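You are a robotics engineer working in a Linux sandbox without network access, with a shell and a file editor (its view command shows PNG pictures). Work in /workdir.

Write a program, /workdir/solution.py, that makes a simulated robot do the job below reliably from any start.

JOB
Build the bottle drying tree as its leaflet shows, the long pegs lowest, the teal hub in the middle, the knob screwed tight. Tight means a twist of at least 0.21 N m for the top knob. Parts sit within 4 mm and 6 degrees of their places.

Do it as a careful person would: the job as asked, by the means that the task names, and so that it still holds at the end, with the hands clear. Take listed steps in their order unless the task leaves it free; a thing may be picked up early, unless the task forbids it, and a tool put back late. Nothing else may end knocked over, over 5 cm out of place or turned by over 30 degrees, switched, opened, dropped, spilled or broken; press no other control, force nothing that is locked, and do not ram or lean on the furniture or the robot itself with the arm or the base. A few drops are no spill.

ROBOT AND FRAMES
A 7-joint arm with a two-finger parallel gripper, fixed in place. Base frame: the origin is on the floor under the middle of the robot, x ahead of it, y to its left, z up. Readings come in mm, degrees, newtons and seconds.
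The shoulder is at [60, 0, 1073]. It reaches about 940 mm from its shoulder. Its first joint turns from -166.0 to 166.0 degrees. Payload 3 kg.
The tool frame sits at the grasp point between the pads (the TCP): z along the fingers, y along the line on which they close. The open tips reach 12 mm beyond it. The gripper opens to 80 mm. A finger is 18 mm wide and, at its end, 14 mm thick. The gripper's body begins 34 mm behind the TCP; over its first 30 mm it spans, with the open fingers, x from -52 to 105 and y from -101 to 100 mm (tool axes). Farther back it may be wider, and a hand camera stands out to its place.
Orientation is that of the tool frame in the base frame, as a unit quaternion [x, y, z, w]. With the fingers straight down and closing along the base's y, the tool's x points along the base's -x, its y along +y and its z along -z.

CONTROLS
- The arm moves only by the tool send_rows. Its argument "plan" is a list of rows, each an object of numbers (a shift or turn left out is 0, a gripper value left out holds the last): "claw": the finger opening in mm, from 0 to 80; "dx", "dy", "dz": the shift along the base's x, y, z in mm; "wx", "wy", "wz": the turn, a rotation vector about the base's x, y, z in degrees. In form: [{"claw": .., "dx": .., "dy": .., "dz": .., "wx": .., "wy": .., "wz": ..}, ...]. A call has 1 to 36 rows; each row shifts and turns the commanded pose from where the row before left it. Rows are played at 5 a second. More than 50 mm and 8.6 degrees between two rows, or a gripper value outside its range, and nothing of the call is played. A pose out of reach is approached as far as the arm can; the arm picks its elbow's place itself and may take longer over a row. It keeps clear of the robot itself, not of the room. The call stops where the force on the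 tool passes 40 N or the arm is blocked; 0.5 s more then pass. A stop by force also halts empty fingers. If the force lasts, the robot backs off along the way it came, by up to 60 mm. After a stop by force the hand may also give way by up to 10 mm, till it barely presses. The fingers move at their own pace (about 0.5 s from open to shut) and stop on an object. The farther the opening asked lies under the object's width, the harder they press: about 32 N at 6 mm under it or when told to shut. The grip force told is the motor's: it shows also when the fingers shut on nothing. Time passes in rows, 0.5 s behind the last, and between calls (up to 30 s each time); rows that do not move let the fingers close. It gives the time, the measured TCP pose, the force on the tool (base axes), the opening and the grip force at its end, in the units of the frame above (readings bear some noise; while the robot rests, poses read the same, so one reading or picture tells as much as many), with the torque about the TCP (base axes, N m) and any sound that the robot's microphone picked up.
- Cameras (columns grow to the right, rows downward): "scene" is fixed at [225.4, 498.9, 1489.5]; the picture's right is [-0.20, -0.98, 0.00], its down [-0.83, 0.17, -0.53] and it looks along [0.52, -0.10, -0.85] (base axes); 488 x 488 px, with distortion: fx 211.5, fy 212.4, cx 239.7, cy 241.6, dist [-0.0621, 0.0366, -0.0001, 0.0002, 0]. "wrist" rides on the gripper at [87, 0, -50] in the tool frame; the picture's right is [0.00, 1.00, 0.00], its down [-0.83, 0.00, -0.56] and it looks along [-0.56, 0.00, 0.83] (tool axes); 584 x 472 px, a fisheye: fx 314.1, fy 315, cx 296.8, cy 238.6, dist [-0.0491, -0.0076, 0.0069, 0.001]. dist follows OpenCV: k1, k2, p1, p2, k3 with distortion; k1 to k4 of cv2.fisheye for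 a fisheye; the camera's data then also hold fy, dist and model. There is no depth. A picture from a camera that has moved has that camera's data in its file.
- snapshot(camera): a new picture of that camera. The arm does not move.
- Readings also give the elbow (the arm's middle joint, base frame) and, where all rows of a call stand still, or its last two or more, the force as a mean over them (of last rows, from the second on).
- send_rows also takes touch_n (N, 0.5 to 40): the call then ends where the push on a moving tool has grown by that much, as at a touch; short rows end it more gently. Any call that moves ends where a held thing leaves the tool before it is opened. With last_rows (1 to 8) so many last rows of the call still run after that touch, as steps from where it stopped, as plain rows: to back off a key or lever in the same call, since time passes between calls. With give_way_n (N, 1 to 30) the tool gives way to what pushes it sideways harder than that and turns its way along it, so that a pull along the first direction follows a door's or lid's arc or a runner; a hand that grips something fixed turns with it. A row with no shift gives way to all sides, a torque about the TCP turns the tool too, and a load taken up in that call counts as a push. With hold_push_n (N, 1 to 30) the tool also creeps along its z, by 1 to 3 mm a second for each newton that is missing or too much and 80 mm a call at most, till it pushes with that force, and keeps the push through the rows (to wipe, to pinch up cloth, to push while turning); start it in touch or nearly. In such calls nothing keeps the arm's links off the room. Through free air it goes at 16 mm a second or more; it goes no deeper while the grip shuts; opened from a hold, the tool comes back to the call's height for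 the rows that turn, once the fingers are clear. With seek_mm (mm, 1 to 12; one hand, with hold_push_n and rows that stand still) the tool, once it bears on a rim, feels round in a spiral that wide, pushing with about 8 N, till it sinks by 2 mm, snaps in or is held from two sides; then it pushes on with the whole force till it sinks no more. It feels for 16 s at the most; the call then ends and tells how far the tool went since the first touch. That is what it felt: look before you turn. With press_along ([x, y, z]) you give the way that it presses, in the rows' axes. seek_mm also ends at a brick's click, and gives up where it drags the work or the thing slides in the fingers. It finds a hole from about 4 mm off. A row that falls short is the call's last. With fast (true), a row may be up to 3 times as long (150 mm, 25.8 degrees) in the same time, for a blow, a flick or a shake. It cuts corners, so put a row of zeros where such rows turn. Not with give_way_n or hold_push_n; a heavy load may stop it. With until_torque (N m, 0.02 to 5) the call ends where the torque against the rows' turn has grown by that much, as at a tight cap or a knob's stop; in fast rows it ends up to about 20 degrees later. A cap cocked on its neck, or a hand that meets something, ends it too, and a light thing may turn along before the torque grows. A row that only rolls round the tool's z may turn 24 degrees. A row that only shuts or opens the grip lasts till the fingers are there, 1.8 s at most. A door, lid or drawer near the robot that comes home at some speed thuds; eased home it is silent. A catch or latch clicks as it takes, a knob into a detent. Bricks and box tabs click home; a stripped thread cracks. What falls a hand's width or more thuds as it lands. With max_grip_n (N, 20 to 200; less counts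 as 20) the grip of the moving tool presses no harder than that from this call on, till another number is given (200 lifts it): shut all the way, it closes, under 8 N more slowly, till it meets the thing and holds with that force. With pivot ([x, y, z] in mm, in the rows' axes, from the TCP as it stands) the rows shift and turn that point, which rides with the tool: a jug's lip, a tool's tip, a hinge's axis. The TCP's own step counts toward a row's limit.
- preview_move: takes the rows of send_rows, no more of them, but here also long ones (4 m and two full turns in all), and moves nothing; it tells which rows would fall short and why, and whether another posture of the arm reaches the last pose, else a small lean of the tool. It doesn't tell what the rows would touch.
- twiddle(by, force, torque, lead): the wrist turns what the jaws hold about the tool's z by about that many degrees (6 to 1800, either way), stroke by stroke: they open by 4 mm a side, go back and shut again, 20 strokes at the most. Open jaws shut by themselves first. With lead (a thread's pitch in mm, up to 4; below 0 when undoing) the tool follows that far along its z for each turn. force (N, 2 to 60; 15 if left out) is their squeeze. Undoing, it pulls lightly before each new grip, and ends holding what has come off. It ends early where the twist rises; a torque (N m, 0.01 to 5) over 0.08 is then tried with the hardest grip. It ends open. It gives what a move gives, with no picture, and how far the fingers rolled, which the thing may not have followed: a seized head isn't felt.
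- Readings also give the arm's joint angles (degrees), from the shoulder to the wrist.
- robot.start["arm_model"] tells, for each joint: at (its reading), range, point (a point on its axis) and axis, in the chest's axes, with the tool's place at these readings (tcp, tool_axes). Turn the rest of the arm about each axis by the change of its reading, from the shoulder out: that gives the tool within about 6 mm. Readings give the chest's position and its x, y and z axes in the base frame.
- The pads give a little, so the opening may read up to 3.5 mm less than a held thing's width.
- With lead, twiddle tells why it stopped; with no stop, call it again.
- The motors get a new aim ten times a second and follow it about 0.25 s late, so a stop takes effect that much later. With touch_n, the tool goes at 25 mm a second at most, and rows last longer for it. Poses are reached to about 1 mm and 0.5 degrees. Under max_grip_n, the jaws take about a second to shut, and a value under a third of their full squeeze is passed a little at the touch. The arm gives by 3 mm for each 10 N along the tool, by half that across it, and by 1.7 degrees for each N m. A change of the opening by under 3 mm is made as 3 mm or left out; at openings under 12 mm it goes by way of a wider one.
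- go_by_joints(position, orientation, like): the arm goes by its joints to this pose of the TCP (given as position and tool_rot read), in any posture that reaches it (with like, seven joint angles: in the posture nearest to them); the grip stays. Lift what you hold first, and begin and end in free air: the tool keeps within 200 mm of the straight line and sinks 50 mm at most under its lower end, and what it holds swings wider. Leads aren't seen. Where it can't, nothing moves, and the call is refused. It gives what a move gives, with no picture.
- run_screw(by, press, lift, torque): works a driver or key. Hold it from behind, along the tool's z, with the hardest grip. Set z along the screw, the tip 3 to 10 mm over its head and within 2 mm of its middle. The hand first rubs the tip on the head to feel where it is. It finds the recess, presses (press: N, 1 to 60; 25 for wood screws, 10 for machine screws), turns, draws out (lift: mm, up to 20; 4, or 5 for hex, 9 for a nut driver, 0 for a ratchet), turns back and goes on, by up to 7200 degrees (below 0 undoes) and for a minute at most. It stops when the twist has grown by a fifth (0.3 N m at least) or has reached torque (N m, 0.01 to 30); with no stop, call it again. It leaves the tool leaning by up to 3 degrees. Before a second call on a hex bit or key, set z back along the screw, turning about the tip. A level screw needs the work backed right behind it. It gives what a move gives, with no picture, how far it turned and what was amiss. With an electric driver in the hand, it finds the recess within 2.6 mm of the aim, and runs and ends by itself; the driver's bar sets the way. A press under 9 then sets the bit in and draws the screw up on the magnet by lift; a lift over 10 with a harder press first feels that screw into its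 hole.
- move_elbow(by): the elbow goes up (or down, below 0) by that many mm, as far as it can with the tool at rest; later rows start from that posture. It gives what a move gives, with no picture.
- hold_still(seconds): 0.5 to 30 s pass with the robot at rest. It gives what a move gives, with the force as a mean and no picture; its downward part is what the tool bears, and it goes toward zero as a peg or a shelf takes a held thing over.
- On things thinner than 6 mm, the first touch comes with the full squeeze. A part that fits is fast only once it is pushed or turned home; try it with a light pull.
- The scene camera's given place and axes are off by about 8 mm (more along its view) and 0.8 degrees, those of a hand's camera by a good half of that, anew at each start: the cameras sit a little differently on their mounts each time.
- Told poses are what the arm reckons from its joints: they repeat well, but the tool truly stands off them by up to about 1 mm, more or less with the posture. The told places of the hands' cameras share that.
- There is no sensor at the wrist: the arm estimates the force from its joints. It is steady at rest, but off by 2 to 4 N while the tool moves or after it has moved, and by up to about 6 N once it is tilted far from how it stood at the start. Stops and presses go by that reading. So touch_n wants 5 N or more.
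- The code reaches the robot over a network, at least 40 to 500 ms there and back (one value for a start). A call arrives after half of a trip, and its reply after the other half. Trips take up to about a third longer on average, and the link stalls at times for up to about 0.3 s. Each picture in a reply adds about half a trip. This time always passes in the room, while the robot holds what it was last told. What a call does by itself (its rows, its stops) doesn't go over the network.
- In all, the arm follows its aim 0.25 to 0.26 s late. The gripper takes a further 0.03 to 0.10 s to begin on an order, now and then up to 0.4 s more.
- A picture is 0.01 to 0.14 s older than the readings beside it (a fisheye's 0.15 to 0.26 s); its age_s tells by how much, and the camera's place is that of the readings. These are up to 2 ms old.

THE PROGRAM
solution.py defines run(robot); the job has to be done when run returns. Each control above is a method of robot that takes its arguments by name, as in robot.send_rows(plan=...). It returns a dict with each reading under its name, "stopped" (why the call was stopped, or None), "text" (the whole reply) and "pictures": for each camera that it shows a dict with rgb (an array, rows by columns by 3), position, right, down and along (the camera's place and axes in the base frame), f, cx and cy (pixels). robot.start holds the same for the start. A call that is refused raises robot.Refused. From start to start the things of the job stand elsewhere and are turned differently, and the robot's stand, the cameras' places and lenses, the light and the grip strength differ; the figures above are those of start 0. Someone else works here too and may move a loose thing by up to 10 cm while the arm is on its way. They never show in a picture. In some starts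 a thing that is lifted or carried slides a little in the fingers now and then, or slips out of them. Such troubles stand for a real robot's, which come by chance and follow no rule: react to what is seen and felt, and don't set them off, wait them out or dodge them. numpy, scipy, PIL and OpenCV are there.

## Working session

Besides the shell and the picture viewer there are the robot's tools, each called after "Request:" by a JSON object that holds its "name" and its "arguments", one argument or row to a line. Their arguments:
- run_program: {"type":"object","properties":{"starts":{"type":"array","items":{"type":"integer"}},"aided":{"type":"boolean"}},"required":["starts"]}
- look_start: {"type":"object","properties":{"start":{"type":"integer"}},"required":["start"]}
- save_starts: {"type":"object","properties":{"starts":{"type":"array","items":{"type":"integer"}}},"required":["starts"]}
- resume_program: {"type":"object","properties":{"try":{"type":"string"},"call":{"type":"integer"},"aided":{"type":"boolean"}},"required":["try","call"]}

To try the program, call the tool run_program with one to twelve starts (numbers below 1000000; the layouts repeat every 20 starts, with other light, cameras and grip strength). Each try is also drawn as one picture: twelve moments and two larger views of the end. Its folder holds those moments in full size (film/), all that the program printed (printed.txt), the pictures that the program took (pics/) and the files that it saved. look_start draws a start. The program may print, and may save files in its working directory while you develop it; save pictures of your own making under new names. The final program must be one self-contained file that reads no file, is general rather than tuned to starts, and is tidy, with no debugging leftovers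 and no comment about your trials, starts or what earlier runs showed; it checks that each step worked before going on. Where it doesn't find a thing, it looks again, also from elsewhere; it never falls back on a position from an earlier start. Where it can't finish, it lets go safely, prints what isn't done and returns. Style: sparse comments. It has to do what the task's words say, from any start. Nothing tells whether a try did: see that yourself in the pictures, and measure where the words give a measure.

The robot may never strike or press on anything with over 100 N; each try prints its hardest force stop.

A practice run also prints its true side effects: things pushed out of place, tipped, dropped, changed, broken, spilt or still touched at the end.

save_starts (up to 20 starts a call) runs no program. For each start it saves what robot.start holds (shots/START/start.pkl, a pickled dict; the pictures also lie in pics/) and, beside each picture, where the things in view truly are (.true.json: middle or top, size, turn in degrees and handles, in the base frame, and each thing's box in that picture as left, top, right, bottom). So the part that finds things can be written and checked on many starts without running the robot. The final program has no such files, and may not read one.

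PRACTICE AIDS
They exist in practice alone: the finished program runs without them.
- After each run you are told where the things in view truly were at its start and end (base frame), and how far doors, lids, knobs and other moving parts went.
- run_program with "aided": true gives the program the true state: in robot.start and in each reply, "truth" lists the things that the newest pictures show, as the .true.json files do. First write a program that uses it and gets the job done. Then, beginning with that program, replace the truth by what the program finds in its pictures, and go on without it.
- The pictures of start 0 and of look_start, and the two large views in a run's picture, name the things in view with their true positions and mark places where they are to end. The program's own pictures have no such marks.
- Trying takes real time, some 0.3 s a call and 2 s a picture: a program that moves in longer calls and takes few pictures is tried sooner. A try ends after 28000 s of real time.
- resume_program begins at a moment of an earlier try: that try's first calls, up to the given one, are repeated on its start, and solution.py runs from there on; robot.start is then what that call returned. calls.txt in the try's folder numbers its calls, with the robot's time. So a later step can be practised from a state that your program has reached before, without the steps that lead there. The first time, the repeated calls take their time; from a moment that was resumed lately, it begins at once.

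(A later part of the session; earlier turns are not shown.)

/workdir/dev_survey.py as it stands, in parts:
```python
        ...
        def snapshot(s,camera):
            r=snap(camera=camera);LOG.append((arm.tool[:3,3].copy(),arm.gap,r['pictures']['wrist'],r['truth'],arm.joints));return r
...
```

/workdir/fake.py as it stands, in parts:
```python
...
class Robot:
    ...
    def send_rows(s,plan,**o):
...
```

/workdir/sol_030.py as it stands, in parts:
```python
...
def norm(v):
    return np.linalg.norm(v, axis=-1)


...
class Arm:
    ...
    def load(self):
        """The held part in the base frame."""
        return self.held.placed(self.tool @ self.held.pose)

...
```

Request:
{"name": "resume_program", "arguments": {
  "try": "030_start164",
  "call": 307,
  "aided": true
}}

```text
start 164: the program ran to its end; ended at 867 s after 29 calls; force stops 0; side effects: none; picture: runs/031_start164/film.png
truly, at the start (base frame, mm): long peg middle [222.0, 605.0, 824.0], turned -45.0 degrees; long peg middle [254.0, 573.0, 824.0], turned -45.0 degrees; long peg middle [254.0, 636.0, 824.0], turned -45.0 degrees; long peg middle [286.0, 605.0, 824.0], turned -45.0 degrees; peg hub middle [382.0, 573.0, 788.0], turned -45.0 degrees; short peg middle [583.0, 173.0, 807.0], turned -45.0 degrees; short peg middle [615.0, 142.0, 807.0], turned -45.0 degrees; short peg middle [615.0, 205.0, 807.0], turned -45.0 degrees; short peg middle [647.0, 173.0, 807.0], turned -45.0 degrees; peg hub middle [577.0, 84.0, 788.0], turned -133.0 degrees; short peg middle [647.0, 237.0, 807.0], turned -45.0 degrees; short peg middle [679.0, 205.0, 807.0], turned -45.0 degrees; short peg middle [679.0, 269.0, 807.0], turned -45.0 degrees; short peg middle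 [711.0, 237.0, 807.0], turned -45.0 degrees; peg hub middle [279.0, 456.0, 788.0], turned -45.0 degrees; top knob middle [648.0, 362.0, 773.0], turned 63.0 degrees
truly, at the end (base frame, mm): long peg middle [451.0, 484.0, 845.0], turned -32.0 degrees; long peg middle [446.0, 394.0, 845.0], turned -57.0 degrees; long peg middle [536.0, 389.0, 845.0], turned -129.0 degrees; long peg middle [540.0, 479.0, 845.0], turned -152.0 degrees; peg hub middle [493.0, 436.0, 914.0], turned -48.0 degrees; short peg middle [454.0, 401.0, 935.0], turned -57.0 degrees; short peg middle [528.0, 397.0, 935.0], turned -55.0 degrees; short peg middle [532.0, 472.0, 935.0], turned 56.0 degrees; short peg middle [458.0, 476.0, 935.0], turned 14.0 degrees; peg hub middle [493.0, 436.0, 862.0], turned -49.0 degrees; short peg middle [497.0, 489.0, 883.0], turned 87.0 degrees; short peg middle [440.0, 440.0, 883.0], turned 58.0 degrees; short peg middle [489.0, 384.0, 883.0], turned -100.0 degrees; short peg middle [546.0, 433.0, 883.0], turned 77.0 degrees; peg hub middle [493.0, 436.0, 810.0], turned -48.0 degrees; top knob middle [493.0, 436.0, 951.0], turned 85.0 degrees
810.0], -48.0)]
0 wrist [('peg hub', [493.0, 436.0, 914.0], -48.0), ('peg hub', [493.0, 436.0, 862.0], -49.0), ('peg hub', [493.0, 436.0, 810.0], -48.0)]
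0 scene [('peg hub', [493.0, 436.0, 914.0], -48.0), ('peg hub', [493.0, 436.0, 862.0], -49.0), ('peg hub', [493.0, 436.0, 810.0], -48.0)]
1 wrist [('peg hub', [493.0, 436.0, 914.0], -48.0), ('peg hub', [493.0, 436.0, 862.0], -49.0), ('peg hub', [493.0, 436.0, 810.0], -48.0)]
1 scene [('peg hub', [493.0, 436.0, 914.0], -48.0), ('peg hub', [493.0, 436.0, 862.0], -49.0), ('peg hub', [493.0, 436.0, 810.0], -48.0)]
2 wrist [('peg hub', [493.0, 436.0, 914.0], -48.0), ('peg hub', [493.0, 436.0, 862.0], -49.0), ('peg hub', [493.0, 436.0, 810.0], -48.0)]
2 scene [('peg hub', [493.0, 436.0, 914.0], -48.0), ('peg hub', [493.0, 436.0, 862.0], -49.0), ('peg hub', [493.0, 436.0, 810.0], -48.0)]
3 wrist [('peg hub', [493.0, 436.0, 914.0], -48.0), ('peg hub', [493.0, 436.0, 862.0], -49.0), ('peg hub', [493.0, 436.0, 810.0], -48.0)]
3 scene [('peg hub', [493.0, 436.0, 914.0], -48.0), ('peg hub', [493.0, 436.0, 862.0], -49.0), ('peg hub', [493.0, 436.0, 810.0], -48.0)]
4 wrist [('peg hub', [493.0, 436.0, 914.0], -48.0), ('peg hub', [493.0, 436.0, 862.0], -49.0), ('peg hub', [493.0, 436.0, 810.0], -48.0)]
4 scene [('peg hub', [493.0, 436.0, 914.0], -48.0), ('peg hub', [493.0, 436.0, 862.0], -49.0), ('peg hub', [493.0, 436.0, 810.0], -48.0)]
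5 wrist [('peg hub', [493.0, 436.0, 914.0], -48.0), ('peg hub', [493.0, 436.0, 862.0], -49.0), ('peg hub', [493.0, 436.0, 810.0], -48.0)]
5 scene [('peg hub', [493.0, 436.0, 914.0], -48.0), ('peg hub', [493.0, 436.0, 862.0], -49.0), ('peg hub', [493.0, 436.0, 810.0], -48.0)]
6 wrist [('peg hub', [493.0, 436.0, 914.0], -48.0), ('peg hub', [493.0, 436.0, 862.0], -49.0), ('peg hub', [493.0, 436.0, 810.0], -48.0)]
6 scene [('peg hub', [493.0, 436.0, 914.0], -48.0), ('peg hub', [493.0, 436.0, 862.0], -49.0), ('peg hub', [493.0, 436.0, 810.0], -48.0)]
7 wrist [('peg hub', [493.0, 436.0, 914.0], -48.0), ('peg hub', [493.0, 436.0, 862.0], -49.0), ('peg hub', [493.0, 436.0, 810.0], -48.0)]
7 scene [('peg hub', [493.0, 436.0, 914.0], -48.0), ('peg hub', [493.0, 436.0, 862.0], -49.0), ('peg hub', [493.0, 436.0, 810.0], -48.0)]
8 wrist [('peg hub', [493.0, 436.0, 914.0], -48.0), ('peg hub', [493.0, 436.0, 862.0], -49.0), ('peg hub', [493.0, 436.0, 810.0], -48.0)]
8 scene [('peg hub', [493.0, 436.0, 914.0], -48.0), ('peg hub', [493.0, 436.0, 862.0], -49.0), ('peg hub', [493.0, 436.0, 810.0], -48.0)]
```

```bash
cd /workdir && cat > solution.py <<'EOF'
def run(robot):
    def look(tag):
        T = robot.snapshot(camera="wrist").get("truth") or []
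        print(tag, len(T), [(t["centre"], t["yaw"]) for t in T if t["name"] == "drip dish"])
    robot.send_rows(plan=[dict(dx=-12, dy=-12)] * 5)
    for n in range(12):
        robot.send_rows(plan=[dict(wx=-2.8, wy=2.8)] * 2 if n < 7 else [dict(wz=8)] * 3)
        look(n)
    robot.send_rows(plan=[dict(wz=-8)] * 15 + [dict(wx=5.6, wy=-5.6)] * 7)
    for n in range(8):
        robot.send_rows(plan=[dict(dx=16, dy=-16)] * 2)
        look(n)
EOF
```

```text
(no output)
```

Request:
{"name": "resume_program", "arguments": {
  "try": "030_start164",
  "call": 307,
  "aided": true
}}

```text
start 164: the program ran to its end; ended at 881 s after 42 calls; force stops 0; side effects: none; picture: runs/032_start164/film.png
truly, at the start (base frame, mm): long peg middle [222.0, 605.0, 824.0], turned -45.0 degrees; long peg middle [254.0, 573.0, 824.0], turned -45.0 degrees; long peg middle [254.0, 636.0, 824.0], turned -45.0 degrees; long peg middle [286.0, 605.0, 824.0], turned -45.0 degrees; peg hub middle [382.0, 573.0, 788.0], turned -45.0 degrees; short peg middle [583.0, 173.0, 807.0], turned -45.0 degrees; short peg middle [615.0, 142.0, 807.0], turned -45.0 degrees; short peg middle [615.0, 205.0, 807.0], turned -45.0 degrees; short peg middle [647.0, 173.0, 807.0], turned -45.0 degrees; peg hub middle [577.0, 84.0, 788.0], turned -133.0 degrees; short peg middle [647.0, 237.0, 807.0], turned -45.0 degrees; short peg middle [679.0, 205.0, 807.0], turned -45.0 degrees; short peg middle [679.0, 269.0, 807.0], turned -45.0 degrees; short peg middle [711.0, 237.0, 807.0], turned -45.0 degrees; peg hub middle [279.0, 456.0, 788.0], turned -45.0 degrees; top knob middle [648.0, 362.0, 773.0], turned 63.0 degrees
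truly, at the end (base frame, mm): long peg middle [451.0, 484.0, 845.0], turned -32.0 degrees; long peg middle [446.0, 394.0, 845.0], turned -57.0 degrees; long peg middle [536.0, 389.0, 845.0], turned -129.0 degrees; long peg middle [540.0, 479.0, 845.0], turned -152.0 degrees; peg hub middle [493.0, 436.0, 914.0], turned -48.0 degrees; short peg middle [454.0, 401.0, 935.0], turned -57.0 degrees; short peg middle [528.0, 397.0, 935.0], turned -55.0 degrees; short peg middle [532.0, 472.0, 935.0], turned 56.0 degrees; short peg middle [458.0, 476.0, 935.0], turned 14.0 degrees; peg hub middle [493.0, 436.0, 862.0], turned -49.0 degrees; short peg middle [497.0, 489.0, 883.0], turned 87.0 degrees; short peg middle [440.0, 440.0, 883.0], turned 58.0 degrees; short peg middle [489.0, 384.0, 883.0], turned -100.0 degrees; short peg middle [546.0, 433.0, 883.0], turned 77.0 degrees; peg hub middle [493.0, 436.0, 810.0], turned -48.0 degrees; top knob middle [493.0, 436.0, 951.0], turned 85.0 degrees
0 16 []
1 16 []
2 16 []
3 16 []
4 16 [([493.0, 436.0, 857.0], -48.0)]
5 16 [([493.0, 436.0, 857.0], -48.0)]
6 16 [([493.0, 436.0, 857.0], -48.0)]
7 16 [([493.0, 436.0, 857.0], -48.0)]
8 16 [([493.0, 436.0, 857.0], -48.0)]
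9 16 []
10 16 []
11 16 []
0 16 []
1 16 []
2 16 []
3 16 []
4 16 []
5 16 []
6 16 []
7 16 []
```

```bash
cd /workdir && cp sol_030.py solution.py && cmp solution.py runs/030_start164/solution.py && echo restored && python3 - <<'EOF'
import glob,json,numpy as np
for s in range(160,172):
    F=sorted(glob.glob(f'runs/030_start{s}/pics/*wrist.json'))
    P=np.array([json.load(open(f))['position'] for f in F])
    ref=P[7:11]
    again=[i for i in range(11,len(P)-1) if np.linalg.norm(P[i]-ref[0])<25 and np.linalg.norm(P[i+1]-ref[1])<25]
    print(s,len(P),'repeat searches at',[(i,F[i].split('/')[-1][:3]) for i in again])
EOF
```

```text
restored
160 95 repeat searches at []
161 97 repeat searches at [(19, '056')]
162 91 repeat searches at []
163 90 repeat searches at []
164 96 repeat searches at [(81, '292')]
165 91 repeat searches at []
166 98 repeat searches at []
167 89 repeat searches at []
168 96 repeat searches at []
169 107 repeat searches at [(17, '045')]
170 88 repeat searches at []
171 91 repeat searches at []
```

```bash
cd /workdir && python3 - <<'EOF'
import glob,numpy as np
from PIL import Image,ImageDraw
rows=[]
for s,i in ((161,19),(164,81),(169,17)):
    F=sorted(glob.glob(f'runs/030_start{s}/pics/*wrist.png'))
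    ims=[]
    for f in F[i-6:i]+F[i+1:i+3]:
        im=Image.open(f).convert('RGB').resize((390,315));ImageDraw.Draw(im).text((4,4),f'{s} '+f.split('/')[-1][:3],fill=(255,255,0));ims.append(np.array(im))
    rows+= [np.hstack(ims[:4]),np.hstack(ims[4:])]
Image.fromarray(np.vstack(rows)).save('lost030.png')
EOF
```

```text
(no output)
```

View /workdir/lost030.png

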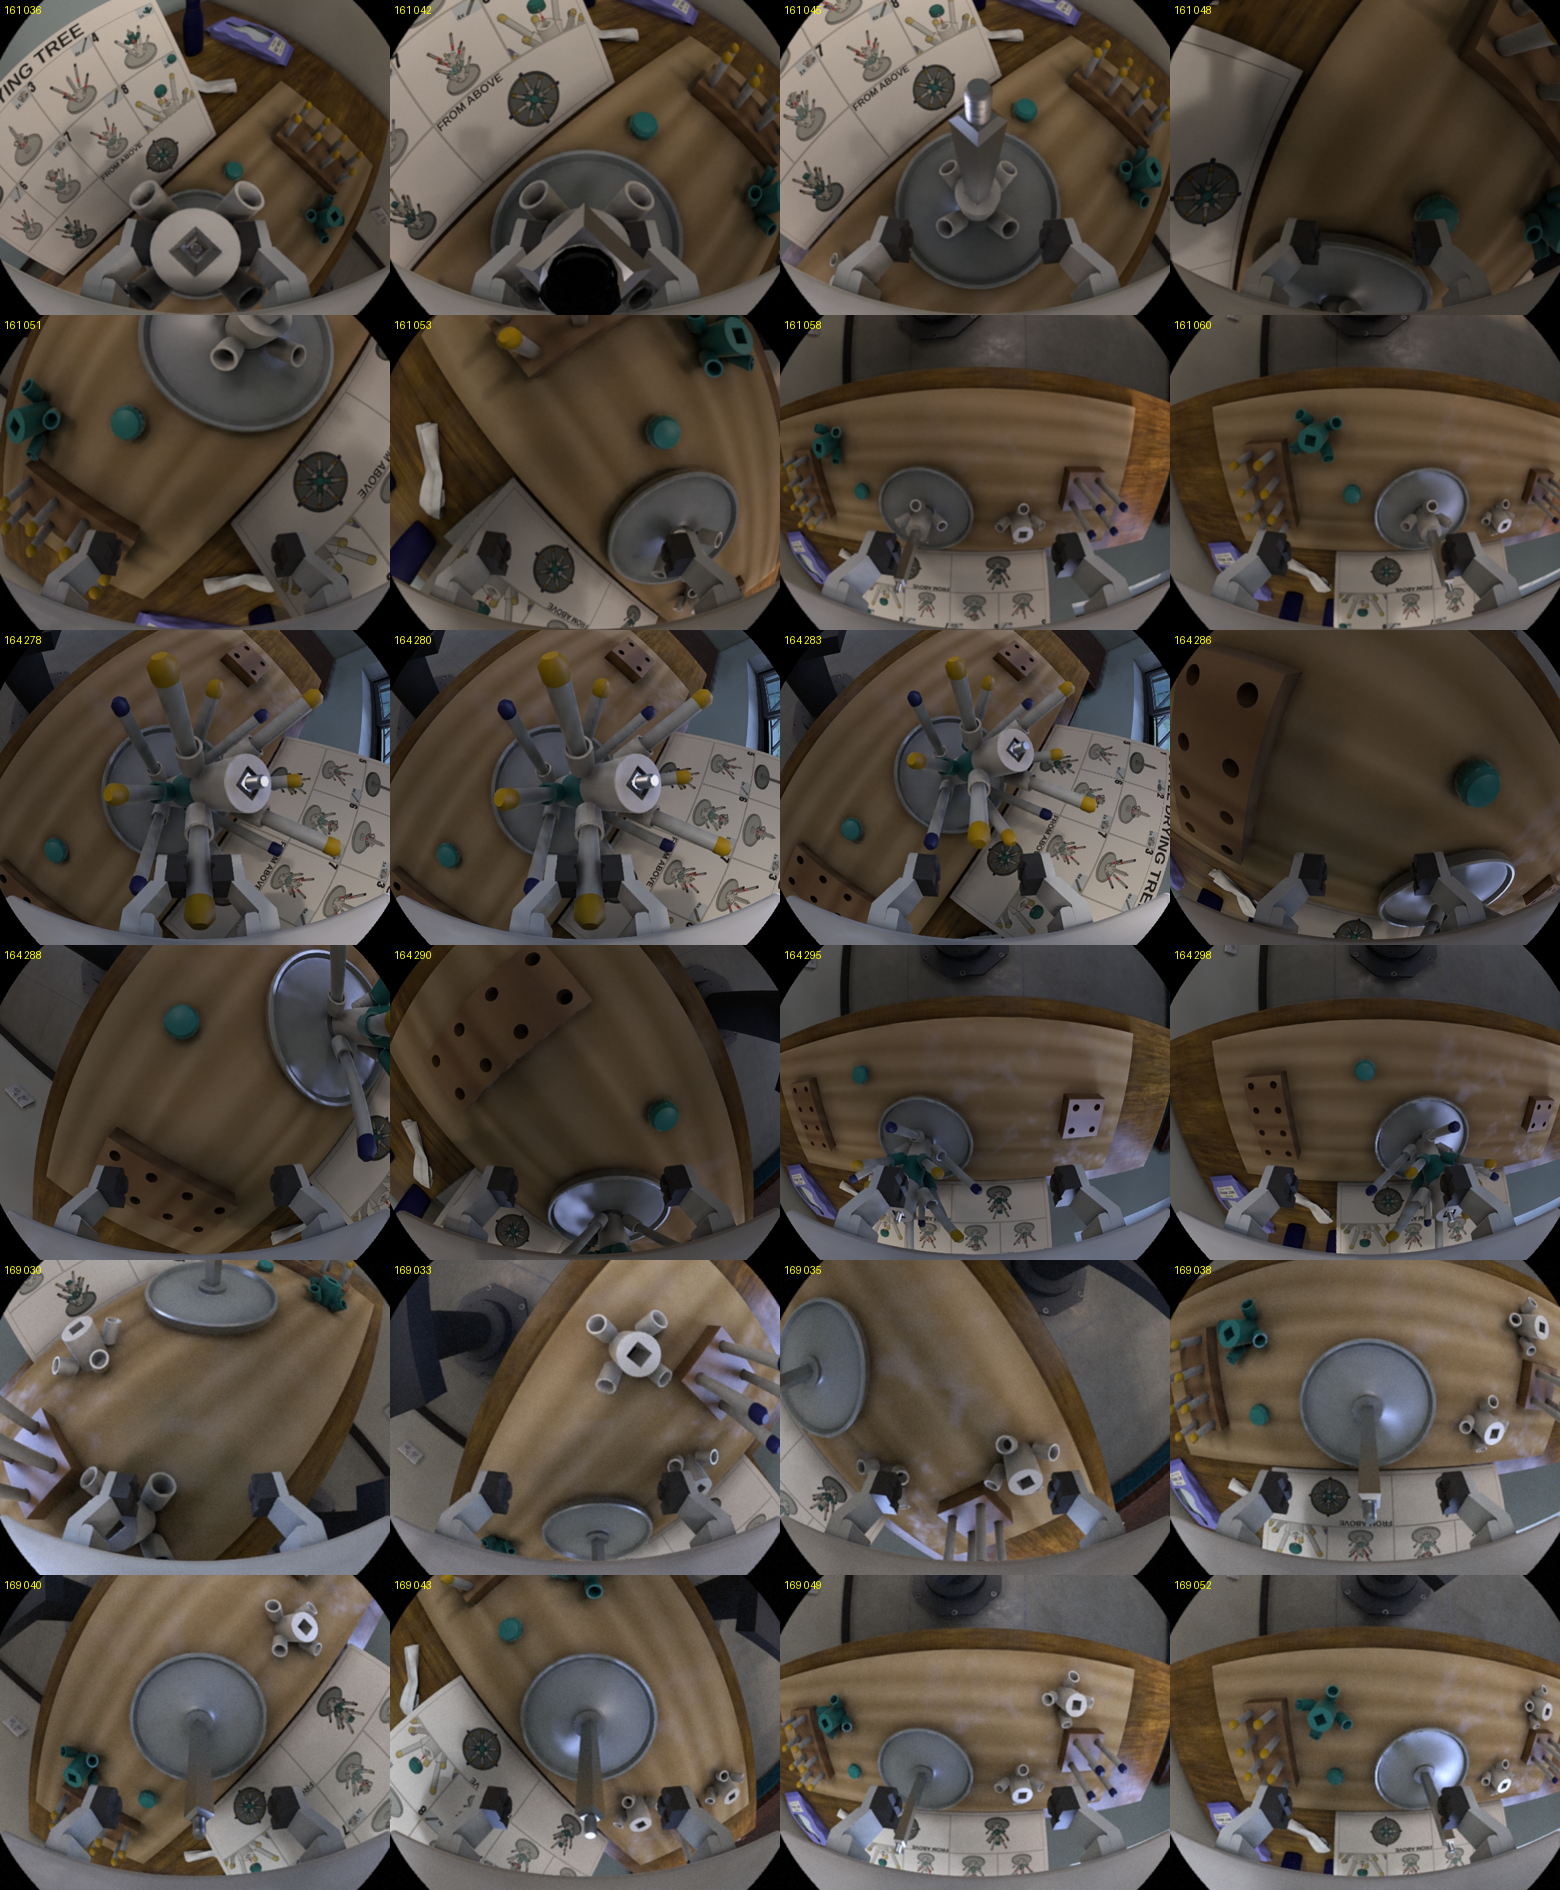

